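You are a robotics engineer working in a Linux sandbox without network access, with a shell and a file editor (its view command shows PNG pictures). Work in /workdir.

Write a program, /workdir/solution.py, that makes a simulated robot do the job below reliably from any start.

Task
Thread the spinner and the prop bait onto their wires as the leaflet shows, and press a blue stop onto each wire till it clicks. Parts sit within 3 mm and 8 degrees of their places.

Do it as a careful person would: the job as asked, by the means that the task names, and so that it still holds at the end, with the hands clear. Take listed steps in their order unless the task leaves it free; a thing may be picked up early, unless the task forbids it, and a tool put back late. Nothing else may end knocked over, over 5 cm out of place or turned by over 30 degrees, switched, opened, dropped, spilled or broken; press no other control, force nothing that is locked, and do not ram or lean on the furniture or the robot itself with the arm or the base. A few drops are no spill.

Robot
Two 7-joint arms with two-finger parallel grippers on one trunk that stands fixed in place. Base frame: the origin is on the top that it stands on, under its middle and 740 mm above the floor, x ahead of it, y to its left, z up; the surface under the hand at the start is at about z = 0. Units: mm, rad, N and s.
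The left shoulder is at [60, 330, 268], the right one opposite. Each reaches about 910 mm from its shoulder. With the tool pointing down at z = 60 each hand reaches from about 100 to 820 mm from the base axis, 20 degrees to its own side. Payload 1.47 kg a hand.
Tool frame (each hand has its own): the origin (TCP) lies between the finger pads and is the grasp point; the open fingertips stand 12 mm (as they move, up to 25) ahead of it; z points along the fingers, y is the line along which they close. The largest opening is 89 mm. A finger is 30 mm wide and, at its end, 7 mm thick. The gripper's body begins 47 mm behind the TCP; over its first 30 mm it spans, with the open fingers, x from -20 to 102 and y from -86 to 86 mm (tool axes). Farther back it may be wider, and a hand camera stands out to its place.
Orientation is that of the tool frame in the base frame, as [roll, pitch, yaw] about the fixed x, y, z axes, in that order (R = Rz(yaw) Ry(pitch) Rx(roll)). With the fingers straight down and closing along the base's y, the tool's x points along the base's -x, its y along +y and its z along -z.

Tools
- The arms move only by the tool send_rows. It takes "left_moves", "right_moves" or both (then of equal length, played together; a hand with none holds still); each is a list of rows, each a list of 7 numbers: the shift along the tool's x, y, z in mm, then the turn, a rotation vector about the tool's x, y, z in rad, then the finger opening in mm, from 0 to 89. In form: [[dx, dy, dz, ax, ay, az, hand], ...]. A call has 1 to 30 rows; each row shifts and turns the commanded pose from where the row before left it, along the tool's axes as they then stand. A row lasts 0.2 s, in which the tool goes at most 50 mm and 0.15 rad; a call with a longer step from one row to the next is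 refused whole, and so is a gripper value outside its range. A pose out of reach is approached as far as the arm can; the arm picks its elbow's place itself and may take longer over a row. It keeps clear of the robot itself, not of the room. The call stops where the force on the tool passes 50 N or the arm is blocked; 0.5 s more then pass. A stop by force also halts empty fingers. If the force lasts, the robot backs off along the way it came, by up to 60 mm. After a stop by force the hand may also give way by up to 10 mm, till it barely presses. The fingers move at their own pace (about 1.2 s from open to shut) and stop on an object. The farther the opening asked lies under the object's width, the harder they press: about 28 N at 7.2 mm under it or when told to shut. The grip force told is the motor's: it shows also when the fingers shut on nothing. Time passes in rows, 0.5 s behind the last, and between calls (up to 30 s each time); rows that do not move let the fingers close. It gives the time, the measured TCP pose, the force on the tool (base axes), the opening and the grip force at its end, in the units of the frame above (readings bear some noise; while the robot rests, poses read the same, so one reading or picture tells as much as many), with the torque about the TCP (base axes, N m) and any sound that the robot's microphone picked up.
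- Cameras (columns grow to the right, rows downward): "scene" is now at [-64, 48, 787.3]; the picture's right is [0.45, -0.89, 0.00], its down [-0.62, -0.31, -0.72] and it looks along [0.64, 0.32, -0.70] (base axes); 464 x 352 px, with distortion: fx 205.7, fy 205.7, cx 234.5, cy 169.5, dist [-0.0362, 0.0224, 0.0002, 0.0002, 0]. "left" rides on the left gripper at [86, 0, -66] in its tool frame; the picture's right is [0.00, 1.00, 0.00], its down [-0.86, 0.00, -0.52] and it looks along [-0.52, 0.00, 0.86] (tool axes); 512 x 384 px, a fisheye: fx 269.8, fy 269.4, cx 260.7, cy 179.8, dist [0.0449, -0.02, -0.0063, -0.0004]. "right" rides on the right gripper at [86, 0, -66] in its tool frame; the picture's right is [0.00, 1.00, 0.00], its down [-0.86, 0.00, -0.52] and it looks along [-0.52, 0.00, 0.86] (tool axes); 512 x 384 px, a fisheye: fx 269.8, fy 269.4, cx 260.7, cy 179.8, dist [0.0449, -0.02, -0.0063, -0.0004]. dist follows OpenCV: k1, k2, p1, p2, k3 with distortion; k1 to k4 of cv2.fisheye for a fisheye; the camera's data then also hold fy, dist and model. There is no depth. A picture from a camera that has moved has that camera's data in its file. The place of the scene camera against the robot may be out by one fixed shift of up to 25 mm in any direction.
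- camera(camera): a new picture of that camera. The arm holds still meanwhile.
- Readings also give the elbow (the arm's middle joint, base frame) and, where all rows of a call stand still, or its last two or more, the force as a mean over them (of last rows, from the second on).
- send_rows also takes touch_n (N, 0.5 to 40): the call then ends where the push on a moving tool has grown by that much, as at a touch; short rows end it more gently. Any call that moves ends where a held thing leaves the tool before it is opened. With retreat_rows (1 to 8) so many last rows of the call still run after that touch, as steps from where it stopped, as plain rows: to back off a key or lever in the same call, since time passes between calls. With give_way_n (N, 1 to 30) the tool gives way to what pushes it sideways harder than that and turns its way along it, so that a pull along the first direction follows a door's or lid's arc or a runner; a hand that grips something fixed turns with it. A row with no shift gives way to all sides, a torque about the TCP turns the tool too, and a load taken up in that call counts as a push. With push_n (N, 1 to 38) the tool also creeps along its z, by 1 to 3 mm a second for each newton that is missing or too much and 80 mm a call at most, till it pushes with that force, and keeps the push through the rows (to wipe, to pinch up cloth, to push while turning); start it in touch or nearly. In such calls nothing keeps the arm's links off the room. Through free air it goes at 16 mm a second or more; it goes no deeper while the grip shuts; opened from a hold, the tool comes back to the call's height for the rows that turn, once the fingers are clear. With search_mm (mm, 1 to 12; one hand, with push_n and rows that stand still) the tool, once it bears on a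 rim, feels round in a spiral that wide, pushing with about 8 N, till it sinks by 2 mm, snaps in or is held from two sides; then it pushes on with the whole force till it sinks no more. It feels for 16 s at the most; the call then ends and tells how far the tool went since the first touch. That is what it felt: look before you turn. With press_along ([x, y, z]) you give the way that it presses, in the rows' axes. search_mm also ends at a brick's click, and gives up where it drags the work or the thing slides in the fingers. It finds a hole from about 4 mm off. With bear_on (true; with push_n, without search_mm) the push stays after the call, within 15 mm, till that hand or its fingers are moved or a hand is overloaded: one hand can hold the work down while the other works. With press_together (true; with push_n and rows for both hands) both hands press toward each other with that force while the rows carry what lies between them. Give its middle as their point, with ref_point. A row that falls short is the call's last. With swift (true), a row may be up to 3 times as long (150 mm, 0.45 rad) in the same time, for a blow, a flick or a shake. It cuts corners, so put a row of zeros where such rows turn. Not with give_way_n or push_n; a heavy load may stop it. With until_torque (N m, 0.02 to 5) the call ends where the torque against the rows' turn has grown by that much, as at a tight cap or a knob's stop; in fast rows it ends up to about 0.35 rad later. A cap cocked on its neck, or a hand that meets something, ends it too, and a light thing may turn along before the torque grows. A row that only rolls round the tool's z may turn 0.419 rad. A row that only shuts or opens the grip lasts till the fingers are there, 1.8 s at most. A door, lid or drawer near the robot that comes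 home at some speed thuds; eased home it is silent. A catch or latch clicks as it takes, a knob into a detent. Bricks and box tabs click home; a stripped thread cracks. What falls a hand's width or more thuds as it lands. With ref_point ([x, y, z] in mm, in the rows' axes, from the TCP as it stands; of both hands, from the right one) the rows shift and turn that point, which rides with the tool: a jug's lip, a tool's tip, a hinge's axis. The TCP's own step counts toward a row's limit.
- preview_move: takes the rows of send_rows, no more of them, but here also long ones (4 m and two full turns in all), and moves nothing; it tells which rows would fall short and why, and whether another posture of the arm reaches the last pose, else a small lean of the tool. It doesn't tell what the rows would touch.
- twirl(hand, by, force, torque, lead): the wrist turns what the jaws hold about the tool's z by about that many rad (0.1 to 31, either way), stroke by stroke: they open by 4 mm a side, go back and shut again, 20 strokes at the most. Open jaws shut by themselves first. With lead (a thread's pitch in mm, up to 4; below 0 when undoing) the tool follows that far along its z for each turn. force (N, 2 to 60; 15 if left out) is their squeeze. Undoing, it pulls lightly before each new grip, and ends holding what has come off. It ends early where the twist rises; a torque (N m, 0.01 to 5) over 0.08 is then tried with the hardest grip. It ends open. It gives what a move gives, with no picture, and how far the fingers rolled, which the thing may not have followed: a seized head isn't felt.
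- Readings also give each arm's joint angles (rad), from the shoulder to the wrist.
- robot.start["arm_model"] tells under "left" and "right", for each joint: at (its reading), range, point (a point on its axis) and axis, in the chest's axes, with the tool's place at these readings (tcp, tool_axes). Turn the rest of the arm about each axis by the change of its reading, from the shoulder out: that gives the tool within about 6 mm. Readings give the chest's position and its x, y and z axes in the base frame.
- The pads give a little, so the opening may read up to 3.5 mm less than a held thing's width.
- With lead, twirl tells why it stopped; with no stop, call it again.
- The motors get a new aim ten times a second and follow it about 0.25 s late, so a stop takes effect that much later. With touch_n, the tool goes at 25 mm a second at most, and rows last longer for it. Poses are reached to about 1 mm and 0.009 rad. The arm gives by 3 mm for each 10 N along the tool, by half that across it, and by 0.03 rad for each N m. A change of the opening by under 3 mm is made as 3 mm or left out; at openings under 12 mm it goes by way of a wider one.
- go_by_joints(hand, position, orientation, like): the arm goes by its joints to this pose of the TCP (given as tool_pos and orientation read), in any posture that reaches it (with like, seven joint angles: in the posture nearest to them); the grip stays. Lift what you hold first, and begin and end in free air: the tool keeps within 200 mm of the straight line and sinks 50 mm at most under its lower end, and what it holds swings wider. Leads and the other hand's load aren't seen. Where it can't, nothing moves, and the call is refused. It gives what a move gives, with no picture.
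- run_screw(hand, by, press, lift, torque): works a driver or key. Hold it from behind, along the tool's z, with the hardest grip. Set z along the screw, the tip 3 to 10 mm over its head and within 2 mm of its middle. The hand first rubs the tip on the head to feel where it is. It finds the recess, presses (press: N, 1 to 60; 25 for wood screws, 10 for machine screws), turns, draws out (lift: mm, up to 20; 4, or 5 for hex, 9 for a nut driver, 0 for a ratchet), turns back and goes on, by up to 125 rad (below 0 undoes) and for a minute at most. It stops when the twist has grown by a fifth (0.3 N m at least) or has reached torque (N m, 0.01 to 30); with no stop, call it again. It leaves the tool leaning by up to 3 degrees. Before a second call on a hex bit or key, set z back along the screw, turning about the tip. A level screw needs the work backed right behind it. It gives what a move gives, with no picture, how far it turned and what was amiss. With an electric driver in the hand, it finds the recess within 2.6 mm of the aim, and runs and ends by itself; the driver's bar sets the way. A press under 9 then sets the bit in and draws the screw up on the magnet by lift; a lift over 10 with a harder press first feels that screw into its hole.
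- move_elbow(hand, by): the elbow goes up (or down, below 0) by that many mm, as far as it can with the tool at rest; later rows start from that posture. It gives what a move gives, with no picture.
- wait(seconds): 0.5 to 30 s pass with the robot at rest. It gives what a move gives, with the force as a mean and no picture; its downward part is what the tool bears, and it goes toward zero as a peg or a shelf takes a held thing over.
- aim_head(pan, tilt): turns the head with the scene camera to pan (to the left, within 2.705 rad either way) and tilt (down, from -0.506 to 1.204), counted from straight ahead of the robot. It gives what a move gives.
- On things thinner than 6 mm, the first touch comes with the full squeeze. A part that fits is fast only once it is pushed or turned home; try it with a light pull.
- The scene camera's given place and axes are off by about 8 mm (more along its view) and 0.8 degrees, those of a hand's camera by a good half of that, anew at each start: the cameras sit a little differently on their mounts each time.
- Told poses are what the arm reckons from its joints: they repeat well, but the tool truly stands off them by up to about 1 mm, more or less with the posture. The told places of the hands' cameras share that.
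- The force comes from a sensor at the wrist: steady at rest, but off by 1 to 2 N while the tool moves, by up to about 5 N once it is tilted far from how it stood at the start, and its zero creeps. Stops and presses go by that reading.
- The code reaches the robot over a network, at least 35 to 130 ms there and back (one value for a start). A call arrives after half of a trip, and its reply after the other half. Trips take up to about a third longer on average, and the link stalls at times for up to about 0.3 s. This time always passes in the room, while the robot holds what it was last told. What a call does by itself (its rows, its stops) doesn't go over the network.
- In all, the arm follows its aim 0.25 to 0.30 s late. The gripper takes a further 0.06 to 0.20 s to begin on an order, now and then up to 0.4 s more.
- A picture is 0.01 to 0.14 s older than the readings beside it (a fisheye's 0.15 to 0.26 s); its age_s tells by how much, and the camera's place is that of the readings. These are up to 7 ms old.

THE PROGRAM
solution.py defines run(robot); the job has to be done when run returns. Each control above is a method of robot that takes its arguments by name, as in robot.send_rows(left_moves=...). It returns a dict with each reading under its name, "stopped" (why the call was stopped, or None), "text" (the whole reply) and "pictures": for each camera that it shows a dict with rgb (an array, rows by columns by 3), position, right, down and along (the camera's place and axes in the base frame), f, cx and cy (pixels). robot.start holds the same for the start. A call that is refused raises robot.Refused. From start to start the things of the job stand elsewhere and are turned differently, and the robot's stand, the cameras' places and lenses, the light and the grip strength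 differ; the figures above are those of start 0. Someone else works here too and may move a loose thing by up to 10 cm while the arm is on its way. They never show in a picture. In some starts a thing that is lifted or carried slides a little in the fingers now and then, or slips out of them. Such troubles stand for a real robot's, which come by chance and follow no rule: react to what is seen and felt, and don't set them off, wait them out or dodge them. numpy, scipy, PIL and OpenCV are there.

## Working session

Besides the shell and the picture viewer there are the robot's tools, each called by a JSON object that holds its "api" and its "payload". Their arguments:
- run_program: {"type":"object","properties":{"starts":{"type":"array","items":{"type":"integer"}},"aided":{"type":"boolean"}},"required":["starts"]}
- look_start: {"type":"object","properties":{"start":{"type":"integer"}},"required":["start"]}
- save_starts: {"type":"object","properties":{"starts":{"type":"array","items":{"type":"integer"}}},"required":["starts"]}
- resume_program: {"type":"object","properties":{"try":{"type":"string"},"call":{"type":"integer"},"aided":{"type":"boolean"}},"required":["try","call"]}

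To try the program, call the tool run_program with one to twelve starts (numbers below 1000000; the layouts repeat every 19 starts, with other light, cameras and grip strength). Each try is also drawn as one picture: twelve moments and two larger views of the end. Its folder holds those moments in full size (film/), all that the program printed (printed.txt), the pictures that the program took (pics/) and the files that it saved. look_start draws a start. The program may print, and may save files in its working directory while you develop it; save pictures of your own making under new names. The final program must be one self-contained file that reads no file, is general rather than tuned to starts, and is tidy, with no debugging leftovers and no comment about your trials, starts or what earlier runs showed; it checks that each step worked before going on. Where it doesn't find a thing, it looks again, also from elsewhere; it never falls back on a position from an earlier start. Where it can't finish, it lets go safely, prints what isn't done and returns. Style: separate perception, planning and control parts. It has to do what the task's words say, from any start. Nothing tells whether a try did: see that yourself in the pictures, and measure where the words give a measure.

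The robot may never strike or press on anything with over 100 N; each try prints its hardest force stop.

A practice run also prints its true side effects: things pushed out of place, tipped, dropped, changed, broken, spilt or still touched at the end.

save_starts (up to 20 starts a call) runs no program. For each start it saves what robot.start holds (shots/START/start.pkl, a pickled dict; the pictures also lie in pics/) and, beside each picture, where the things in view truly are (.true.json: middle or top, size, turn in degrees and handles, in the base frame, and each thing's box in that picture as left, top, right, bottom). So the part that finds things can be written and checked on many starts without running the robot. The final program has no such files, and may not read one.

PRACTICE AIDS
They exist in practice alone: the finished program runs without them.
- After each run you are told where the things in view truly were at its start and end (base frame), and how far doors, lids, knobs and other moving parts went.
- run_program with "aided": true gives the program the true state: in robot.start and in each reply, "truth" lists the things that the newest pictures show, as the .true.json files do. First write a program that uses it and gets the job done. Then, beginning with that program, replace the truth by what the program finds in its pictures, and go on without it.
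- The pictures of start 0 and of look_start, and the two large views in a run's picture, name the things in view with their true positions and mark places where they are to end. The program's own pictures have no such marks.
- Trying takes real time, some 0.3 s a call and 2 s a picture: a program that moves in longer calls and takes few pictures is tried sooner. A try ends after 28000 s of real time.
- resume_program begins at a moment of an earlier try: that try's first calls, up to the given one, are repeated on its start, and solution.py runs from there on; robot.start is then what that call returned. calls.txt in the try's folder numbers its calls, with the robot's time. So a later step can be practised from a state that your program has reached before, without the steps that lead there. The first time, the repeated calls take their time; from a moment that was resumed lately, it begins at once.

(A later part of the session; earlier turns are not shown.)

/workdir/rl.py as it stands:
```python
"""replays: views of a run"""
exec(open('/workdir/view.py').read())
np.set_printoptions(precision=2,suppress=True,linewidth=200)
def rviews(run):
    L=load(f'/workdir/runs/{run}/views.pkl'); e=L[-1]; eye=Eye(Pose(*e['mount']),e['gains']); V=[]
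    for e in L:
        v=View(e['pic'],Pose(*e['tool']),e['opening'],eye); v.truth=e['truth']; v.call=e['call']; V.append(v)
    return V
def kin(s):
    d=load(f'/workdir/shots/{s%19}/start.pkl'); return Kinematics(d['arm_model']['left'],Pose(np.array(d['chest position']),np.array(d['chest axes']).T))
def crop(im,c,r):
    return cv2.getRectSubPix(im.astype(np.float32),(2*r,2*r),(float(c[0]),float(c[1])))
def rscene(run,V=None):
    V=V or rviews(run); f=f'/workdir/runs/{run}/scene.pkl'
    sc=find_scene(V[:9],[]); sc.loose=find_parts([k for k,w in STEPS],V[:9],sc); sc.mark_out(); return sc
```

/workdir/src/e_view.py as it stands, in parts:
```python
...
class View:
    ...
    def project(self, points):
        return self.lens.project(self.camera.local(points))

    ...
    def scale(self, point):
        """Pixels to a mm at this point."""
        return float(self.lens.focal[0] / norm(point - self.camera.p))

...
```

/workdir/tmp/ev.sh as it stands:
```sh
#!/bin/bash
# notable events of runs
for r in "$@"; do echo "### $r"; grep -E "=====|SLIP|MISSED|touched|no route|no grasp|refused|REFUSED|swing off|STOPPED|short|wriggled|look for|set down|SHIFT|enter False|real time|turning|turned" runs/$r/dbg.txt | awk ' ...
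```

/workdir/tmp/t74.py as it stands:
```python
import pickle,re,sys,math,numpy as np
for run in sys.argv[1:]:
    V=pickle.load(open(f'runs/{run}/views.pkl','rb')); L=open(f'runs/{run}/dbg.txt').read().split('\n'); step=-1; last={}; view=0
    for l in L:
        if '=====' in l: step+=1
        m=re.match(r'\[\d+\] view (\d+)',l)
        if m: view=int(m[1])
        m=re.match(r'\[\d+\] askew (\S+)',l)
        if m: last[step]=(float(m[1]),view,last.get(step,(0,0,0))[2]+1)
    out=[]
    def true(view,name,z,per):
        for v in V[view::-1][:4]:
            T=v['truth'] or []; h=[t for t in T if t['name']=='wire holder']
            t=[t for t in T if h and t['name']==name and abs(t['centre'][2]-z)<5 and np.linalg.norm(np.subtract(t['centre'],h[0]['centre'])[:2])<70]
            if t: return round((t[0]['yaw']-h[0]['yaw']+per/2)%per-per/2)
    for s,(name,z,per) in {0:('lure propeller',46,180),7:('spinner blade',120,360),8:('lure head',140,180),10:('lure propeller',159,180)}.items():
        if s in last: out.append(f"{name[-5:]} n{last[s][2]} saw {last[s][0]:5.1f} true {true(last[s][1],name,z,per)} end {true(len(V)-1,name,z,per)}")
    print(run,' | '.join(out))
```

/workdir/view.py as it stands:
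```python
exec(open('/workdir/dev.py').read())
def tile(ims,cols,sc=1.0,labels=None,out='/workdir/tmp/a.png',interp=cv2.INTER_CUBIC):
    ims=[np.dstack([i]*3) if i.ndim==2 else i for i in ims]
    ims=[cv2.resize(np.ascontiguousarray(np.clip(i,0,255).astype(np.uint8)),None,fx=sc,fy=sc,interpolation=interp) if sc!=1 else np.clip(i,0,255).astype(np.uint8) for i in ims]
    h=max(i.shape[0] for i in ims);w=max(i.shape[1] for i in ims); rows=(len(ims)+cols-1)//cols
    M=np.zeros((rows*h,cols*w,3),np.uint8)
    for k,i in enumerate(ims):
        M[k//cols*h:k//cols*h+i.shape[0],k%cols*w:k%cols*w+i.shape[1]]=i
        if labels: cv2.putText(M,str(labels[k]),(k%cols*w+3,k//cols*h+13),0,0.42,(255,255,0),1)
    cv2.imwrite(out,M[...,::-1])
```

{"api": "run_program", "payload": {"starts": [52,53,54,55,56,57,58,59,60,61,62,63], "aided": true}}

```text
start 52: the program ran to its end; ended at 898 s after 589 calls; force stops 0; side effects: none; picture: runs/040_start52/film.png
truly, at the start (base frame, mm): wire holder middle [627.0, 330.0, 88.0], turned -126.0 degrees; lure skirt middle [553.0, 494.0, 21.0], turned -139.0 degrees; bullet weight middle [658.0, 544.0, 26.0], turned -75.0 degrees; red bead middle [598.0, 482.0, 7.0], turned -124.0 degrees; spinner blade middle [558.0, 402.0, 6.0], turned -72.0 degrees; white bead middle [450.0, 48.0, 7.0], turned 30.0 degrees; lure propeller middle [415.0, 234.0, 26.0], turned -141.0 degrees; white bead middle [631.0, 208.0, 7.0], turned -38.0 degrees; striped lure body middle [308.0, 303.0, 24.0], turned 141.0 degrees; red bead middle [492.0, 297.0, 7.0], turned 129.0 degrees; lure head middle [798.0, 371.0, 13.0], turned 33.0 degrees; lure propeller middle [455.0, 185.0, 26.0], turned -141.0 degrees; wire stop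 middle [767.0, 501.0, 19.0], turned -114.0 degrees; wire stop middle [498.0, 371.0, 7.0], turned 53.0 degrees; lure parts board middle [436.0, 208.0, 14.0], turned -141.0 degrees; blue t-shirt middle [241.0, 24.0, 30.0], its own corners (two of the hem, then the upper outer ends) [[345.0, 79.0, 3.0], [204.0, 67.0, 2.0], [205.0, 47.0, 14.0], [321.0, -2.0, 1.0]], the middle of its top edge [176.0, -1.0, 5.0], 19% lying open
truly, at the end (base frame, mm): wire holder middle [627.0, 330.0, 88.0], turned -126.0 degrees; lure skirt middle [657.0, 370.0, 61.0], turned -177.0 degrees; bullet weight middle [657.0, 370.0, 95.0], turned -99.0 degrees; red bead middle [657.0, 370.0, 116.0], turned -107.0 degrees; spinner blade middle [649.0, 359.0, 121.0], turned -126.0 degrees; white bead middle [657.0, 370.0, 144.0], turned 93.0 degrees; lure propeller middle [597.0, 289.0, 159.0], turned -126.0 degrees; white bead middle [598.0, 289.0, 59.0], turned -34.0 degrees; striped lure body middle [597.0, 289.0, 90.0], turned 139.0 degrees; red bead middle [598.0, 290.0, 121.0], turned 138.0 degrees; lure head middle [598.0, 290.0, 140.0], turned 54.0 degrees; lure propeller middle [598.0, 290.0, 46.0], turned -126.0 degrees; wire stop middle [598.0, 289.0, 176.0], turned -142.0 degrees; wire stop middle [657.0, 370.0, 162.0], turned 77.0 degrees; leaflet middle [777.0, 164.0, 133.0], turned -135.0 degrees; lure parts board middle [436.0, 208.0, 14.0], turned -141.0 degrees
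Both lures are threaded, and both stops clicked.

start 53: the program ran to its end; ended at 1022 s after 637 calls; force stops 0; side effects: none; picture: runs/040_start53/film.png
truly, at the start (base frame, mm): wire holder middle [641.0, 393.0, 88.0], turned 135.0 degrees; lure skirt middle [833.0, 400.0, 21.0], turned -67.0 degrees; bullet weight middle [547.0, 394.0, 14.0], turned -106.0 degrees; red bead middle [395.0, 147.0, 7.0], turned 102.0 degrees; spinner blade middle [521.0, 539.0, 6.0], turned 78.0 degrees; white bead middle [564.0, 356.0, 7.0], turned -99.0 degrees; lure propeller middle [443.0, 250.0, 26.0], turned -140.0 degrees; white bead middle [661.0, 283.0, 7.0], turned 11.0 degrees; striped lure body middle [537.0, 225.0, 36.0], turned -42.0 degrees; red bead middle [827.0, 555.0, 7.0], turned 97.0 degrees; lure head middle [867.0, 448.0, 13.0], turned -71.0 degrees; lure propeller middle [484.0, 202.0, 26.0], turned -140.0 degrees; wire stop middle [511.0, 336.0, 7.0], turned -153.0 degrees; wire stop middle [456.0, 397.0, 7.0], turned -22.0 degrees; lure parts board middle [464.0, 225.0, 14.0], turned -140.0 degrees; blue t-shirt middle [241.0, 24.0, 30.0], its own corners (two of the hem, then the upper outer ends) [[345.0, 79.0, 3.0], [204.0, 67.0, 2.0], [205.0, 47.0, 14.0], [321.0, -2.0, 1.0]], the middle of its top edge [176.0, -1.0, 5.0], 19% lying open
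truly, at the end (base frame, mm): wire holder middle [641.0, 393.0, 88.0], turned 135.0 degrees; lure skirt middle [676.0, 358.0, 61.0], turned -94.0 degrees; bullet weight middle [677.0, 357.0, 95.0], turned -85.0 degrees; red bead middle [677.0, 358.0, 116.0], turned 81.0 degrees; spinner blade middle [667.0, 367.0, 121.0], turned 134.0 degrees; white bead middle [676.0, 358.0, 144.0], turned -148.0 degrees; lure propeller middle [605.0, 428.0, 159.0], turned 136.0 degrees; white bead middle [605.0, 428.0, 59.0], turned -3.0 degrees; striped lure body middle [605.0, 428.0, 90.0], turned -50.0 degrees; red bead middle [605.0, 428.0, 121.0], turned 83.0 degrees; lure head middle [605.0, 428.0, 140.0], turned -47.0 degrees; lure propeller middle [605.0, 428.0, 46.0], turned 137.0 degrees; wire stop middle [676.0, 358.0, 162.0], turned -135.0 degrees; wire stop middle [605.0, 428.0, 176.0], turned -6.0 degrees; lure parts board middle [714.0, 502.0, 21.0], turned -135.0 degrees; lure parts board middle [464.0, 225.0, 14.0], turned -140.0 degrees
Both lures are threaded, and both stops clicked.

start 54: the program ran to its end; ended at 1582 s after 1006 calls; force stops 0; side effects: none; picture: runs/040_start54/film.png
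truly, at the start (base frame, mm): wire holder middle [602.0, 399.0, 88.0], turned 125.0 degrees; lure skirt middle [750.0, 648.0, 21.0], turned 109.0 degrees; bullet weight middle [707.0, 619.0, 14.0], turned 135.0 degrees; red bead middle [469.0, 486.0, 7.0], turned -36.0 degrees; spinner blade middle [588.0, 615.0, 6.0], turned 33.0 degrees; white bead middle [313.0, 201.0, 7.0], turned -125.0 degrees; lure propeller middle [406.0, 270.0, 26.0], turned -144.0 degrees; white bead middle [803.0, 389.0, 7.0], turned 18.0 degrees; striped lure body middle [618.0, 192.0, 24.0], turned -158.0 degrees; red bead middle [496.0, 469.0, 7.0], turned 110.0 degrees; lure head middle [760.0, 582.0, 13.0], turned -62.0 degrees; lure propeller middle [443.0, 219.0, 26.0], turned -144.0 degrees; wire stop middle [740.0, 311.0, 7.0], turned -162.0 degrees; wire stop middle [346.0, 392.0, 7.0], turned -45.0 degrees; blue t-shirt middle [241.0, 24.0, 30.0], its own corners (two of the hem, then the upper outer ends) [[345.0, 79.0, 3.0], [204.0, 67.0, 2.0], [205.0, 47.0, 14.0], [321.0, -2.0, 1.0]], the middle of its top edge [176.0, -1.0, 5.0], 19% lying open; lure parts board middle [426.0, 243.0, 14.0], turned -144.0 degrees
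truly, at the end (base frame, mm): wire holder middle [602.0, 399.0, 88.0], turned 125.0 degrees; lure skirt middle [631.0, 358.0, 61.0], turned 114.0 degrees; bullet weight middle [630.0, 358.0, 95.0], turned 149.0 degrees; red bead middle [574.0, 440.0, 121.0], turned -62.0 degrees; spinner blade middle [623.0, 369.0, 120.0], turned 124.0 degrees; white bead middle [631.0, 358.0, 144.0], turned -94.0 degrees; lure propeller middle [574.0, 439.0, 159.0], turned 125.0 degrees; white bead middle [573.0, 440.0, 59.0], turned 30.0 degrees; striped lure body middle [574.0, 440.0, 90.0], turned -121.0 degrees; red bead middle [630.0, 357.0, 116.0], turned 99.0 degrees; lure head middle [574.0, 440.0, 140.0], turned -54.0 degrees; lure propeller middle [574.0, 440.0, 46.0], turned 126.0 degrees; wire stop middle [574.0, 440.0, 176.0], turned -159.0 degrees; wire stop middle [631.0, 358.0, 162.0], turned -25.0 degrees; lure parts board middle [714.0, 502.0, 21.0], turned -135.0 degrees; lure parts board middle [426.0, 243.0, 14.0], turned -144.0 degrees
Both lures are threaded, and both stops clicked.

start 55: the program ran to its end; ended at 1096 s after 718 calls; force stops 0; side effects: none; picture: runs/040_start55/film.png
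truly, at the start (base frame, mm): wire holder middle [612.0, 357.0, 88.0], turned 44.0 degrees; lure skirt middle [819.0, 549.0, 21.0], turned 35.0 degrees; bullet weight middle [633.0, 562.0, 26.0], turned 174.0 degrees; red bead middle [431.0, 362.0, 7.0], turned 87.0 degrees; spinner blade middle [552.0, 475.0, 6.0], turned 101.0 degrees; white bead middle [500.0, 514.0, 7.0], turned -180.0 degrees; lure propeller middle [414.0, 235.0, 26.0], turned -141.0 degrees; white bead middle [638.0, 239.0, 7.0], turned 83.0 degrees; striped lure body middle [378.0, 386.0, 24.0], turned 94.0 degrees; red bead middle [736.0, 346.0, 7.0], turned 36.0 degrees; lure head middle [470.0, 462.0, 13.0], turned -38.0 degrees; lure propeller middle [454.0, 186.0, 26.0], turned -141.0 degrees; wire stop middle [646.0, 298.0, 7.0], turned -139.0 degrees; wire stop middle [493.0, 46.0, 7.0], turned -75.0 degrees; blue t-shirt middle [241.0, 24.0, 30.0], its own corners (two of the hem, then the upper outer ends) [[345.0, 79.0, 3.0], [204.0, 67.0, 2.0], [205.0, 47.0, 14.0], [321.0, -2.0, 1.0]], the middle of its top edge [176.0, -1.0, 5.0], 19% lying open; lure parts board middle [435.0, 209.0, 14.0], turned -141.0 degrees
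truly, at the end (base frame, mm): wire holder middle [612.0, 357.0, 88.0], turned 44.0 degrees; lure skirt middle [575.0, 323.0, 61.0], turned 46.0 degrees; bullet weight middle [576.0, 322.0, 95.0], turned 157.0 degrees; red bead middle [648.0, 391.0, 121.0], turned 94.0 degrees; spinner blade middle [585.0, 331.0, 121.0], turned 43.0 degrees; white bead middle [648.0, 391.0, 59.0], turned 175.0 degrees; lure propeller middle [648.0, 392.0, 159.0], turned -137.0 degrees; white bead middle [576.0, 322.0, 144.0], turned 65.0 degrees; striped lure body middle [648.0, 391.0, 90.0], turned 99.0 degrees; red bead middle [576.0, 323.0, 116.0], turned 32.0 degrees; lure head middle [648.0, 391.0, 140.0], turned -137.0 degrees; lure propeller middle [648.0, 391.0, 46.0], turned -137.0 degrees; wire stop middle [576.0, 322.0, 162.0], turned -170.0 degrees; wire stop middle [648.0, 391.0, 176.0], turned -39.0 degrees; lure parts board middle [721.0, 502.0, 21.0], turned -130.0 degrees; leaflet middle [764.0, 172.0, 133.0], turned -135.0 degrees
Both lures are threaded, and both stops clicked.

start 56: the program ran to its end; ended at 1126 s after 728 calls; force stops 0; side effects: none; picture: runs/040_start56/film.png
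truly, at the start (base frame, mm): wire holder middle [642.0, 316.0, 88.0], turned -135.0 degrees; lure skirt middle [888.0, 501.0, 21.0], turned -23.0 degrees; bullet weight middle [410.0, 467.0, 14.0], turned 125.0 degrees; red bead middle [426.0, 106.0, 7.0], turned -67.0 degrees; spinner blade middle [638.0, 505.0, 11.0], turned 79.0 degrees; white bead middle [480.0, 247.0, 19.0], turned 14.0 degrees; lure propeller middle [434.0, 247.0, 26.0], turned -130.0 degrees; white bead middle [654.0, 669.0, 7.0], turned 114.0 degrees; striped lure body middle [595.0, 414.0, 24.0], turned -63.0 degrees; red bead middle [763.0, 503.0, 19.0], turned 163.0 degrees; lure head middle [524.0, 404.0, 13.0], turned -106.0 degrees; lure propeller middle [482.0, 206.0, 26.0], turned -130.0 degrees; wire stop middle [550.0, 530.0, 7.0], turned -143.0 degrees; wire stop middle [357.0, 266.0, 19.0], turned -6.0 degrees; blue t-shirt middle [241.0, 24.0, 30.0], its own corners (two of the hem, then the upper outer ends) [[345.0, 79.0, 3.0], [204.0, 67.0, 2.0], [205.0, 47.0, 14.0], [321.0, -2.0, 1.0]], the middle of its top edge [176.0, -1.0, 5.0], 19% lying open; lure parts board middle [459.0, 225.0, 14.0], turned -130.0 degrees
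truly, at the end (base frame, mm): wire holder middle [642.0, 316.0, 88.0], turned -135.0 degrees; lure skirt middle [677.0, 350.0, 61.0], turned -55.0 degrees; bullet weight middle [677.0, 351.0, 95.0], turned 99.0 degrees; red bead middle [678.0, 351.0, 116.0], turned -34.0 degrees; spinner blade middle [668.0, 342.0, 121.0], turned -135.0 degrees; white bead middle [678.0, 351.0, 144.0], turned -2.0 degrees; lure propeller middle [606.0, 281.0, 159.0], turned -136.0 degrees; white bead middle [606.0, 281.0, 59.0], turned 136.0 degrees; striped lure body middle [607.0, 281.0, 90.0], turned -34.0 degrees; red bead middle [607.0, 281.0, 121.0], turned 161.0 degrees; lure head middle [607.0, 281.0, 140.0], turned -138.0 degrees; lure propeller middle [606.0, 280.0, 46.0], turned -137.0 degrees; wire stop middle [678.0, 351.0, 162.0], turned -145.0 degrees; wire stop middle [606.0, 281.0, 176.0], turned 133.0 degrees; leaflet middle [753.0, 158.0, 133.0], turned -134.0 degrees; lure parts board middle [459.0, 225.0, 14.0], turned -130.0 degrees
Both lures are threaded, and both stops clicked.

start 57: the program ran to its end; ended at 1197 s after 732 calls; force stops 0; side effects: none; picture: runs/040_start57/film.png
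truly, at the start (base frame, mm): wire holder middle [643.0, 297.0, 88.0], turned -134.0 degrees; lure skirt middle [578.0, 341.0, 21.0], turned -118.0 degrees; bullet weight middle [759.0, 444.0, 26.0], turned -159.0 degrees; red bead middle [488.0, 302.0, 7.0], turned -147.0 degrees; spinner blade middle [731.0, 573.0, 11.0], turned -137.0 degrees; white bead middle [484.0, 129.0, 19.0], turned -80.0 degrees; lure propeller middle [456.0, 230.0, 26.0], turned -137.0 degrees; white bead middle [570.0, 539.0, 7.0], turned -122.0 degrees; striped lure body middle [467.0, 356.0, 24.0], turned -154.0 degrees; red bead middle [499.0, 500.0, 7.0], turned 39.0 degrees; lure head middle [841.0, 439.0, 13.0], turned 175.0 degrees; lure propeller middle [499.0, 184.0, 26.0], turned -137.0 degrees; wire stop middle [578.0, 404.0, 7.0], turned -1.0 degrees; wire stop middle [313.0, 327.0, 7.0], turned 168.0 degrees; blue t-shirt middle [241.0, 24.0, 30.0], its own corners (two of the hem, then the upper outer ends) [[345.0, 79.0, 3.0], [204.0, 67.0, 2.0], [205.0, 47.0, 14.0], [321.0, -2.0, 1.0]], the middle of its top edge [176.0, -1.0, 5.0], 19% lying open; lure parts board middle [478.0, 206.0, 14.0], turned -137.0 degrees
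truly, at the end (base frame, mm): wire holder middle [643.0, 297.0, 88.0], turned -134.0 degrees; lure skirt middle [677.0, 333.0, 61.0], turned -147.0 degrees; bullet weight middle [678.0, 332.0, 95.0], turned -154.0 degrees; red bead middle [608.0, 261.0, 121.0], turned -152.0 degrees; spinner blade middle [669.0, 322.0, 121.0], turned -130.0 degrees; white bead middle [608.0, 260.0, 59.0], turned -90.0 degrees; lure propeller middle [608.0, 261.0, 159.0], turned -136.0 degrees; white bead middle [677.0, 333.0, 144.0], turned -115.0 degrees; striped lure body middle [609.0, 260.0, 90.0], turned -138.0 degrees; red bead middle [678.0, 332.0, 116.0], turned 26.0 degrees; lure head middle [608.0, 261.0, 140.0], turned -136.0 degrees; lure propeller middle [608.0, 260.0, 46.0], turned -135.0 degrees; wire stop middle [678.0, 333.0, 162.0], turned -18.0 degrees; wire stop middle [609.0, 260.0, 176.0], turned 155.0 degrees; leaflet middle [777.0, 163.0, 133.0], turned -135.0 degrees; lure parts board middle [478.0, 206.0, 14.0], turned -137.0 degrees
Both lures are threaded, and both stops clicked.

start 58: the program ran to its end; ended at 848 s after 546 calls; force stops 0; side effects: none; picture: runs/040_start58/film.png
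truly, at the start (base frame, mm): wire holder middle [610.0, 348.0, 88.0], turned 36.0 degrees; lure skirt middle [557.0, 478.0, 21.0], turned 67.0 degrees; bullet weight middle [750.0, 330.0, 14.0], turned 76.0 degrees; red bead middle [510.0, 450.0, 7.0], turned 108.0 degrees; spinner blade middle [710.0, 681.0, 6.0], turned 43.0 degrees; white bead middle [598.0, 183.0, 7.0], turned 42.0 degrees; lure propeller middle [409.0, 206.0, 26.0], turned -139.0 degrees; white bead middle [712.0, 516.0, 19.0], turned 35.0 degrees; striped lure body middle [562.0, 421.0, 24.0], turned -44.0 degrees; red bead middle [540.0, 394.0, 7.0], turned 168.0 degrees; lure head middle [572.0, 621.0, 13.0], turned -140.0 degrees; lure propeller middle [450.0, 159.0, 26.0], turned -139.0 degrees; wire stop middle [510.0, 275.0, 7.0], turned 36.0 degrees; wire stop middle [629.0, 229.0, 7.0], turned 74.0 degrees; blue t-shirt middle [241.0, 24.0, 30.0], its own corners (two of the hem, then the upper outer ends) [[345.0, 79.0, 3.0], [204.0, 67.0, 2.0], [205.0, 47.0, 14.0], [321.0, -2.0, 1.0]], the middle of its top edge [176.0, -1.0, 5.0], 19% lying open; lure parts board middle [431.0, 181.0, 14.0], turned -139.0 degrees
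truly, at the end (base frame, mm): wire holder middle [610.0, 348.0, 88.0], turned 36.0 degrees; lure skirt middle [569.0, 319.0, 61.0], turned 81.0 degrees; bullet weight middle [570.0, 318.0, 95.0], turned 98.0 degrees; red bead middle [650.0, 378.0, 121.0], turned 90.0 degrees; spinner blade middle [580.0, 327.0, 121.0], turned 37.0 degrees; white bead middle [650.0, 378.0, 59.0], turned 38.0 degrees; lure propeller middle [651.0, 378.0, 159.0], turned -144.0 degrees; white bead middle [570.0, 319.0, 144.0], turned 38.0 degrees; striped lure body middle [650.0, 378.0, 90.0], turned -33.0 degrees; red bead middle [570.0, 319.0, 116.0], turned 174.0 degrees; lure head middle [650.0, 378.0, 140.0], turned -145.0 degrees; lure propeller middle [650.0, 378.0, 46.0], turned -143.0 degrees; wire stop middle [650.0, 378.0, 176.0], turned 27.0 degrees; wire stop middle [570.0, 319.0, 162.0], turned 80.0 degrees; lure parts board middle [706.0, 517.0, 21.0], turned -132.0 degrees; leaflet middle [777.0, 163.0, 133.0], turned -135.0 degrees
Both lures are threaded, and both stops clicked.

start 59: the program ran to its end; ended at 1202 s after 767 calls; force stops 0; side effects: none; picture: runs/040_start59/film.png
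truly, at the start (base frame, mm): wire holder middle [611.0, 316.0, 88.0], turned -109.0 degrees; lure skirt middle [741.0, 652.0, 21.0], turned 29.0 degrees; bullet weight middle [426.0, 367.0, 14.0], turned 96.0 degrees; red bead middle [422.0, 141.0, 19.0], turned 120.0 degrees; spinner blade middle [850.0, 518.0, 6.0], turned -54.0 degrees; white bead middle [470.0, 223.0, 19.0], turned 30.0 degrees; lure propeller middle [381.0, 252.0, 26.0], turned -142.0 degrees; white bead middle [521.0, 417.0, 7.0], turned -89.0 degrees; striped lure body middle [325.0, 293.0, 36.0], turned -105.0 degrees; red bead middle [704.0, 617.0, 19.0], turned 32.0 degrees; lure head middle [439.0, 474.0, 13.0], turned 61.0 degrees; lure propeller middle [419.0, 202.0, 26.0], turned -142.0 degrees; wire stop middle [738.0, 293.0, 7.0], turned 97.0 degrees; wire stop middle [348.0, 334.0, 19.0], turned -21.0 degrees; lure parts board middle [401.0, 226.0, 14.0], turned -142.0 degrees; blue t-shirt middle [241.0, 24.0, 30.0], its own corners (two of the hem, then the upper outer ends) [[345.0, 79.0, 3.0], [204.0, 67.0, 2.0], [205.0, 47.0, 14.0], [321.0, -2.0, 1.0]], the middle of its top edge [176.0, -1.0, 5.0], 19% lying open
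truly, at the end (base frame, mm): wire holder middle [611.0, 316.0, 88.0], turned -109.0 degrees; lure skirt middle [628.0, 364.0, 61.0], turned 21.0 degrees; bullet weight middle [628.0, 363.0, 95.0], turned 91.0 degrees; red bead middle [594.0, 269.0, 121.0], turned 149.0 degrees; spinner blade middle [623.0, 351.0, 121.0], turned -109.0 degrees; white bead middle [595.0, 268.0, 59.0], turned 35.0 degrees; lure propeller middle [381.0, 252.0, 26.0], turned -142.0 degrees; white bead middle [602.0, 319.0, 21.0], turned -39.0 degrees; striped lure body middle [595.0, 269.0, 90.0], turned -94.0 degrees; red bead middle [628.0, 363.0, 116.0], turned 32.0 degrees; lure head middle [595.0, 269.0, 140.0], turned 68.0 degrees; lure propeller middle [595.0, 269.0, 46.0], turned -109.0 degrees; wire stop middle [738.0, 293.0, 7.0], turned 97.0 degrees; wire stop middle [348.0, 334.0, 19.0], turned -21.0 degrees; leaflet middle [777.0, 163.0, 133.0], turned -135.0 degrees; lure parts board middle [401.0, 226.0, 14.0], turned -142.0 degrees
Not done: white bead on the spinner, propeller on the prop bait, stop on the spinner, stop on the prop bait. Stopped because the hand finds no way to take the part.

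start 60: the program ran to its end; ended at 1505 s after 947 calls; force stops 0; side effects: none; picture: runs/040_start60/film.png
truly, at the start (base frame, mm): wire holder middle [568.0, 380.0, 88.0], turned 171.0 degrees; lure skirt middle [694.0, 271.0, 21.0], turned -8.0 degrees; bullet weight middle [892.0, 425.0, 14.0], turned 169.0 degrees; spinner blade middle [807.0, 401.0, 16.0], turned -27.0 degrees; white bead middle [648.0, 215.0, 7.0], turned 39.0 degrees; lure propeller middle [371.0, 269.0, 26.0], turned -122.0 degrees; striped lure body middle [338.0, 286.0, 36.0], turned 142.0 degrees; red bead middle [610.0, 580.0, 7.0], turned 158.0 degrees; lure head middle [838.0, 521.0, 13.0], turned 152.0 degrees; lure propeller middle [425.0, 236.0, 26.0], turned -122.0 degrees; wire stop middle [620.0, 661.0, 7.0], turned -17.0 degrees; wire stop middle [612.0, 227.0, 7.0], turned 93.0 degrees; blue t-shirt middle [241.0, 24.0, 30.0], its own corners (two of the hem, then the upper outer ends) [[345.0, 79.0, 3.0], [204.0, 67.0, 2.0], [205.0, 47.0, 14.0], [321.0, -2.0, 1.0]], the middle of its top edge [176.0, -1.0, 5.0], 19% lying open; lure parts board middle [399.0, 252.0, 14.0], turned -122.0 degrees
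truly, at the end (base frame, mm): wire holder middle [568.0, 380.0, 88.0], turned 171.0 degrees; lure skirt middle [618.0, 373.0, 61.0], turned -16.0 degrees; bullet weight middle [618.0, 372.0, 95.0], turned 162.0 degrees; red bead middle [519.0, 387.0, 121.0], turned -24.0 degrees; spinner blade middle [604.0, 374.0, 121.0], turned 171.0 degrees; white bead middle [519.0, 387.0, 59.0], turned 40.0 degrees; lure propeller middle [519.0, 388.0, 159.0], turned -8.0 degrees; white bead middle [618.0, 372.0, 144.0], turned -24.0 degrees; striped lure body middle [519.0, 388.0, 90.0], turned 149.0 degrees; red bead middle [618.0, 373.0, 116.0], turned 179.0 degrees; lure head middle [519.0, 388.0, 140.0], turned 170.0 degrees; lure propeller middle [519.0, 388.0, 46.0], turned 171.0 degrees; wire stop middle [519.0, 387.0, 176.0], turned -27.0 degrees; wire stop middle [618.0, 372.0, 162.0], turned 88.0 degrees; lure parts board middle [399.0, 252.0, 14.0], turned -122.0 degrees; lure parts board middle [723.0, 479.0, 21.0], turned -135.0 degrees
Both lures are threaded, and both stops clicked.

start 61: the program ran to its end; ended at 1126 s after 735 calls; force stops 0; side effects: none; picture: runs/040_start61/film.png
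truly, at the start (base frame, mm): wire holder middle [646.0, 370.0, 88.0], turned -123.0 degrees; lure skirt middle [772.0, 363.0, 21.0], turned 39.0 degrees; bullet weight middle [525.0, 466.0, 14.0], turned -40.0 degrees; red bead middle [333.0, 296.0, 7.0], turned -92.0 degrees; spinner blade middle [578.0, 519.0, 6.0], turned -62.0 degrees; white bead middle [297.0, 277.0, 7.0], turned -158.0 degrees; lure propeller middle [441.0, 256.0, 26.0], turned -136.0 degrees; white bead middle [733.0, 325.0, 7.0], turned 62.0 degrees; striped lure body middle [638.0, 219.0, 24.0], turned 52.0 degrees; red bead middle [495.0, 375.0, 7.0], turned 8.0 degrees; lure head middle [902.0, 505.0, 13.0], turned 86.0 degrees; lure propeller middle [485.0, 211.0, 26.0], turned -136.0 degrees; wire stop middle [569.0, 619.0, 7.0], turned -91.0 degrees; wire stop middle [436.0, 180.0, 19.0], turned 131.0 degrees; blue t-shirt middle [276.0, 59.0, 30.0], its own corners (two of the hem, then the upper outer ends) [[381.0, 114.0, 3.0], [239.0, 103.0, 2.0], [240.0, 83.0, 14.0], [357.0, 34.0, 1.0]], the middle of its top edge [212.0, 35.0, 5.0], 19% lying open; lure parts board middle [464.0, 232.0, 14.0], turned -136.0 degrees
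truly, at the end (base frame, mm): wire holder middle [646.0, 370.0, 88.0], turned -123.0 degrees; lure skirt middle [674.0, 411.0, 61.0], turned 32.0 degrees; bullet weight middle [674.0, 412.0, 95.0], turned -35.0 degrees; red bead middle [619.0, 327.0, 121.0], turned -81.0 degrees; spinner blade middle [667.0, 400.0, 121.0], turned -121.0 degrees; white bead middle [620.0, 328.0, 59.0], turned -152.0 degrees; lure propeller middle [619.0, 328.0, 159.0], turned -123.0 degrees; white bead middle [674.0, 411.0, 144.0], turned 73.0 degrees; striped lure body middle [619.0, 327.0, 90.0], turned 79.0 degrees; red bead middle [673.0, 411.0, 116.0], turned 19.0 degrees; lure head middle [619.0, 328.0, 140.0], turned 56.0 degrees; lure propeller middle [620.0, 328.0, 46.0], turned -122.0 degrees; wire stop middle [674.0, 411.0, 162.0], turned -80.0 degrees; wire stop middle [619.0, 328.0, 176.0], turned 144.0 degrees; leaflet middle [812.0, 199.0, 133.0], turned -135.0 degrees; lure parts board middle [464.0, 232.0, 14.0], turned -136.0 degrees
Both lures are threaded, and both stops clicked.

start 62: the program ran to its end; ended at 1303 s after 819 calls; force stops 0; side effects: none; picture: runs/040_start62/film.png
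truly, at the start (base frame, mm): wire holder middle [590.0, 292.0, 88.0], turned -32.0 degrees; lure skirt middle [569.0, 438.0, 21.0], turned -130.0 degrees; bullet weight middle [541.0, 517.0, 14.0], turned 86.0 degrees; red bead middle [322.0, 199.0, 7.0], turned 114.0 degrees; spinner blade middle [750.0, 478.0, 18.0], turned -80.0 degrees; white bead middle [460.0, 334.0, 7.0], turned -92.0 degrees; lure propeller middle [415.0, 250.0, 26.0], turned -135.0 degrees; striped lure body middle [470.0, 383.0, 24.0], turned 38.0 degrees; red bead middle [736.0, 432.0, 24.0], turned -62.0 degrees; lure head middle [844.0, 425.0, 13.0], turned 56.0 degrees; lure propeller middle [460.0, 205.0, 26.0], turned -135.0 degrees; wire stop middle [638.0, 628.0, 19.0], turned -116.0 degrees; wire stop middle [476.0, 73.0, 7.0], turned -7.0 degrees; lure parts board middle [438.0, 226.0, 14.0], turned -135.0 degrees; blue t-shirt middle [241.0, 24.0, 30.0], its own corners (two of the hem, then the upper outer ends) [[345.0, 79.0, 3.0], [204.0, 67.0, 2.0], [205.0, 47.0, 14.0], [321.0, -2.0, 1.0]], the middle of its top edge [176.0, -1.0, 5.0], 19% lying open; leaflet middle [777.0, 163.0, 133.0], turned -135.0 degrees
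truly, at the end (base frame, mm): wire holder middle [591.0, 292.0, 88.0], turned -32.0 degrees; lure skirt middle [548.0, 318.0, 61.0], turned -116.0 degrees; bullet weight middle [549.0, 318.0, 95.0], turned 69.0 degrees; red bead middle [548.0, 318.0, 116.0], turned 157.0 degrees; spinner blade middle [560.0, 312.0, 121.0], turned -28.0 degrees; white bead middle [548.0, 318.0, 144.0], turned -91.0 degrees; lure propeller middle [633.0, 266.0, 159.0], turned 149.0 degrees; white bead middle [633.0, 266.0, 59.0], turned -52.0 degrees; striped lure body middle [633.0, 265.0, 90.0], turned 46.0 degrees; red bead middle [633.0, 266.0, 121.0], turned -118.0 degrees; lure head middle [634.0, 266.0, 140.0], turned -32.0 degrees; lure propeller middle [633.0, 266.0, 46.0], turned 149.0 degrees; wire stop middle [633.0, 266.0, 176.0], turned -134.0 degrees; wire stop middle [548.0, 318.0, 162.0], turned 17.0 degrees; leaflet middle [777.0, 163.0, 133.0], turned -135.0 degrees; lure parts board middle [438.0, 226.0, 14.0], turned -135.0 degrees
Both lures are threaded, and both stops clicked.

start 63: the program ran to its end; ended at 1384 s after 840 calls; force stops 0; side effects: none; picture: runs/040_start63/film.png
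truly, at the start (base frame, mm): wire holder middle [607.0, 323.0, 88.0], turned -13.0 degrees; lure skirt middle [811.0, 375.0, 21.0], turned 62.0 degrees; bullet weight middle [653.0, 563.0, 26.0], turned -174.0 degrees; red bead middle [431.0, 317.0, 7.0], turned -160.0 degrees; spinner blade middle [520.0, 527.0, 6.0], turned 130.0 degrees; white bead middle [296.0, 228.0, 7.0], turned 53.0 degrees; lure propeller middle [417.0, 233.0, 26.0], turned -133.0 degrees; white bead middle [830.0, 502.0, 7.0], turned -95.0 degrees; striped lure body middle [527.0, 258.0, 11.0], turned -43.0 degrees; red bead middle [735.0, 531.0, 19.0], turned 63.0 degrees; lure head middle [599.0, 614.0, 13.0], turned -43.0 degrees; lure propeller middle [462.0, 189.0, 26.0], turned -133.0 degrees; wire stop middle [536.0, 241.0, 7.0], turned -21.0 degrees; wire stop middle [462.0, 460.0, 7.0], turned -117.0 degrees; lure parts board middle [441.0, 210.0, 14.0], turned -133.0 degrees; blue t-shirt middle [241.0, 24.0, 30.0], its own corners (two of the hem, then the upper outer ends) [[345.0, 79.0, 3.0], [204.0, 67.0, 2.0], [205.0, 47.0, 14.0], [321.0, -2.0, 1.0]], the middle of its top edge [176.0, -1.0, 5.0], 19% lying open
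truly, at the end (base frame, mm): wire holder middle [607.0, 323.0, 88.0], turned -13.0 degrees; lure skirt middle [559.0, 334.0, 61.0], turned 39.0 degrees; bullet weight middle [558.0, 334.0, 95.0], turned 156.0 degrees; red bead middle [656.0, 312.0, 121.0], turned -175.0 degrees; spinner blade middle [571.0, 331.0, 121.0], turned -15.0 degrees; white bead middle [656.0, 312.0, 59.0], turned 56.0 degrees; lure propeller middle [656.0, 312.0, 159.0], turned 167.0 degrees; white bead middle [558.0, 335.0, 144.0], turned -62.0 degrees; striped lure body middle [656.0, 312.0, 90.0], turned 21.0 degrees; red bead middle [558.0, 334.0, 116.0], turned 91.0 degrees; lure head middle [656.0, 312.0, 140.0], turned -16.0 degrees; lure propeller middle [656.0, 312.0, 46.0], turned 168.0 degrees; wire stop middle [558.0, 335.0, 162.0], turned -49.0 degrees; wire stop middle [656.0, 312.0, 176.0], turned -99.0 degrees; leaflet middle [777.0, 164.0, 133.0], turned -135.0 degrees; lure parts board middle [714.0, 502.0, 21.0], turned -135.0 degrees
Both lures are threaded, and both stops clicked.
```

```bash
cd /workdir; ls runs/040_start59; bash tmp/ev.sh 040_start59; python tmp/t74.py 040_start5{2,3,4,5,6,7,8,9} 040_start6{0,1,2,3} | cut -c1-250
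```

```text
calls.pkl
calls.txt
dbg.txt
film
film.png
pics
printed.txt
solution.py
views.pkl
### 040_start59
[112] ===== white bead prop bait 203.9
[132] SLIPPED 0.0 [586.6 265.1 222.1] stopped in row 4 (left hand): the held thing left the tool; the commanded pose is now the measured one
[171] look for white bead [(array([624.2, 349.1,  10.4]), array([ 0., -0.,  1.]))]
[308] ===== red bead prop bait 503.7
[336] short 3.4 0.0
[347] ===== spinner blade spinner 563.1
[347] no grasp [849.7 516.5   6.2] [-0.2  0.4  0.9]
[371] grasp [849.5 516.3   5.5] az 19 lean 36 Lt 40 pad [-10.7   0.   19. ] z 0 SHIFT op 59.82482154270292 [-0.2  0.6 -0.1  1.4 -0.1  0.5  0.2]
[384] short 4.4 0.0
[388] SLIPPED 0.0 [677.2 507.4  71. ] stopped in row 8 (left hand): the held thing left the tool; the commanded pose is now the measured one
[403] look for spinner blade [(array([770.4, 509.5,  17.5]), array([-0.3,  0.3,  0.9]))]
[403] no grasp [770.4 509.5  17.5] [-0.3  0.3  0.9]
[477] turning -20 -109 9
[487]   turned (0.9212220270523083, 0.005097777476332462) [-1.2  0.  -0.3]
[494] ===== head prop bait 793.2
[546] turning 75 71 0
[552]   turned (1.040442686375906, 0.0028818234812744772) [ 0.3 -0.4 -0.2]
[564] ===== white bead spinner 890.7
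[564] no grasp [624.2 349.1  10.4] [ 0. -0.  1.]
[603] look for white bead [(array([602.9, 315.6,  21.4]), array([ 0.8,  0.7, -0.1]))]
[603] no grasp [602.9 315.6  21.4] [ 0.8  0.7 -0.1]
[646] look for white bead [(array([632.7, 365.3,   9.2]), array([0., 0., 1.]))]
[646] no grasp [632.7 365.3   9.2] [0. 0. 1.]
[689] look for white bead []
[709] look for white bead [(array([591.5, 247.4,  11.2]), array([ 0., -0.,  1.]))]
[709] no grasp [591.5 247.4  11.2] [ 0. -0.  1.]
[746] look for white bead []
[766] look for white bead [(array([1109.1,  333.3,    7. ]), array([0., 0., 1.]))]
[766] no grasp [1109.1  333.3    7. ] [0. 0. 1.]
[767] no grasp [1109.1  333.3    7. ] [0. 0. 1.]
[767] real time 1575
040_start52 eller n1 saw   0.3 true 0 end 0 | blade n1 saw   1.0 true -1 end 0 |  head n2 saw   0.9 true 0 end 0 | eller n1 saw   0.2 true 0 end 0
040_start53 eller n1 saw   2.2 true 2 end 2 | blade n1 saw  -1.5 true 0 end -1 |  head n2 saw   0.1 true -2 end -2 | eller n1 saw  -0.2 true 1 end 1
040_start54 eller n1 saw   0.0 true 1 end 1 | blade n1 saw   1.2 true 0 end -1 |  head n1 saw   2.1 true 1 end 1 | eller n1 saw   0.0 true 0 end 0
040_start55 eller n1 saw  -0.1 true -1 end -1 | blade n1 saw  -1.0 true 0 end -1 |  head n2 saw  -0.0 true -1 end -1 | eller n1 saw  -1.4 true -1 end -1
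040_start56 eller n1 saw  -1.1 true -2 end -2 | blade n1 saw  -0.2 true 0 end 0 |  head n1 saw  -2.1 true -2 end -3 | eller n1 saw  -1.1 true -1 end -1
040_start57 eller n1 saw  -0.6 true -1 end -1 | blade n1 saw  -1.8 true 0 end 4 |  head n2 saw   0.6 true 0 end -2 | eller n1 saw  -1.8 true -2 end -2
040_start58 eller n1 saw   0.5 true 1 end 1 | blade n1 saw  -0.7 true 0 end 1 |  head n1 saw  -0.9 true 0 end 0 | eller n1 saw  -1.0 true 0 end 0
040_start59 eller n1 saw   0.2 true 0 end 0 | blade n2 saw  -1.9 true 0 end 0 |  head n2 saw  -1.3 true -3 end -3
040_start60 eller n1 saw   0.7 true 0 end 0 | blade n3 saw   0.7 true 0 end 0 |  head n2 saw  -2.0 true -1 end -1 | eller n1 saw  -0.7 true 1 end 1
040_start61 eller n2 saw   1.6 true 1 end 1 | blade n1 saw   1.6 true 1 end 2 |  head n2 saw   0.4 true -1 end -1 | eller n1 saw   0.5 true 0 end 0
040_start62 eller n2 saw   1.8 true 1 end 1 | blade n2 saw   2.9 true 4 end 4 |  head n1 saw   0.7 true 0 end 0 | eller n1 saw   0.6 true 1 end 1
040_start63 eller n3 saw   1.7 true 1 end 1 | blade n3 saw  -1.9 true -2 end -2 |  head n2 saw  -1.6 true -3 end -3 | eller n1 saw   0.1 true 0 end 0
```

View /workdir/runs/040_start59/film.png

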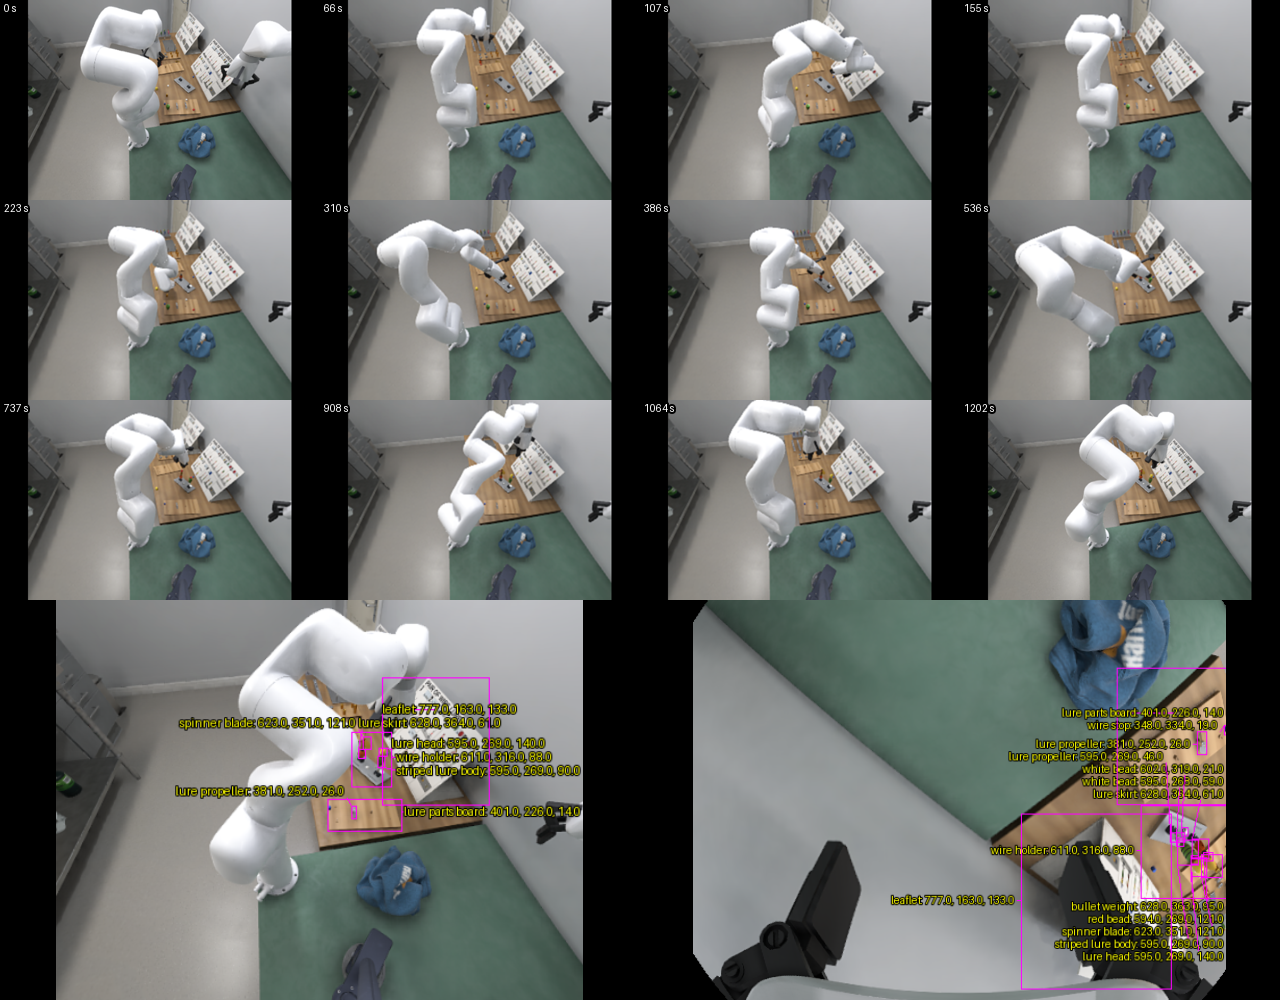

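```bash
cd /workdir; awk -F'[][]' '($2>=112 && $2<=175) || $2>=564' runs/040_start59/dbg.txt | grep -v "\] view" | cut -c1-260; grep "\] view" runs/040_start59/dbg.txt | awk -F'[][]' '($2>=112 && $2<=175) || $2>=564{printf "%s:%s ", $2,$3}'
```

```text
[112] support 205
[112] holder [0.2 0.3 0. ] -0.0
[112] on wire skirt -109
[112] shows 143 0.69 1.21
[112] ===== white bead prop bait 203.9
[112] grasp [520.3 417.    7. ] az 26 lean 46 Lt 46 pad [-11.3   0.   21.2] z 7  op 28.2 [ 0.1 -0.7 -0.3  2.8 -1.1  0.4  1.2]
[119] posture drift [0.15, 0.01, -0.15, -0.01, -0.02, -0.02, 0.04] [40.]
[119] again white bead [520.3 416.4   7.7] [0. 0. 1.] 1.09 2
[119] settled white bead above 0.7
[123] closed 13.1 [0.3 0.4 0.7]
[124] load [ 0.   0.2 -0.2]
[125] load [ 0.1  0.1 -0.3]
[126] in hand 0.8 score 90 next 54
[126] thread plan 21 105 59.882352941176464 [ 0.5 -0.5 -0.2  2.6 -1.1  0.6  1.4]
[126] low way [array([513.4, 413.6,  66.5]), array([520.7, 350.1,  66.5]), array([527. , 295.4,  66.5]), array([527. , 295.4, 222.5])]
[130] in hand -0.0 score 162 next 98
[130] support 181
[130] holder [-0.7  0.1  0. ] 0.1
[132] heard thud
[132] SLIPPED 0.0 [586.6 265.1 222.1] stopped in row 4 (left hand): the held thing left the tool; the commanded pose is now the measured one
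[144] support 189
[144] holder [ 0.3 -0.1  0. ] -0.2
[144] on wire white bead -109
[144] shows 141 1.0 -0.17
[158] support 190
[158] holder [-0.1  0.2  0. ] 0.0
[158] on wire white bead -109
[158] shows 141 1.0 -0.14
[171] settled white bead above -10.6
[171] look for white bead [(array([624.2, 349.1,  10.4]), array([ 0., -0.,  1.]))]
[171] grasp [470.4 222.8  19. ] az -15 lean 46 Lt 46 pad [-11.3   0.   21.2] z 7  op 28.2 [ 1.3 -1.  -0.9  2.7 -1.5  0.8  1.2]
[564] faced 2.9
[564] askew -1.3
[564] ===== white bead spinner 890.7
[564] no grasp [624.2 349.1  10.4] [ 0. -0.  1.]
[603] again white bead [628.  353.1  10.3] [ 0. -0.  1.] 0.42 6
[603] again white bead [627.1 350.5   8.9] [0. 0. 1.] 0.49 6
[603] settled white bead above -3.9
[603] look for white bead [(array([602.9, 315.6,  21.4]), array([ 0.8,  0.7, -0.1]))]
[603] no grasp [602.9 315.6  21.4] [ 0.8  0.7 -0.1]
[646] again white bead [603.3 317.1  18.5] [0.8 0.6 0.1] 0.65 6
[646] again white bead [603.9 316.6  17.9] [0.8 0.5 0.1] 0.62 6
[646] settled white bead above -11.8
[646] look for white bead [(array([632.7, 365.3,   9.2]), array([0., 0., 1.]))]
[646] no grasp [632.7 365.3   9.2] [0. 0. 1.]
[689] again white bead [631.8 360.2  12.2] [0. 0. 1.] 0.29 5
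[689] look for white bead []
[709] settled white bead above -9.8
[709] look for white bead [(array([591.5, 247.4,  11.2]), array([ 0., -0.,  1.]))]
[709] no grasp [591.5 247.4  11.2] [ 0. -0.  1.]
[746] again white bead [593.3 256.   10.1] [0. 0. 1.] 0.53 6
[746] again white bead [593.  254.8  10.6] [0. 0. 1.] 0.63 6
[746] look for white bead []
[766] settled white bead above 2.5
[766] look for white bead [(array([1109.1,  333.3,    7. ]), array([0., 0., 1.]))]
[766] no grasp [1109.1  333.3    7. ] [0. 0. 1.]
[767] no grasp [1109.1  333.3    7. ] [0. 0. 1.]
[767] real time 1575
112: view 25 117: view 26 119: view 27 126: view 28 128: view 29 130: view 30 139: view 31 144: view 32 151: view 33 158: view 34 163: view 35 167: view 36 171: view 37 564: view 112 569: view 113 580: view 114 585: view 115 590: view 116 598: view 117 603: view 118 609: view 119 620: view 120 625: view 121 635: view 122 641: view 123 646: view 124 653: view 125 664: view 126 669: view 127 674: view 128 683: view 129 689: view 130 695: view 131 704: view 132 709: view 133 713: view 134 722: view 135 727: view 136 736: view 137 741: view 138 746: view 139 753: view 140 762: view 141 766: view 142 
```

```bash
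cd /workdir; cat > tmp/t92.py <<'E'
exec(open('/workdir/rl.py').read())
V=rviews('040_start59'); ims=[];L=[]; c=np.array([602,319,21.])
for i in [35,36,37]+list(range(113,131))+[131,132,133]:
    v=V[i]; r=int(55*v.scale(c)); ims.append(cv2.resize(crop(v.raw,v.project(c),r),(220,220),interpolation=cv2.INTER_CUBIC)); L.append(i)
tile(ims,6,1,L)
E
python tmp/t92.py
```

```text
(no output)
```

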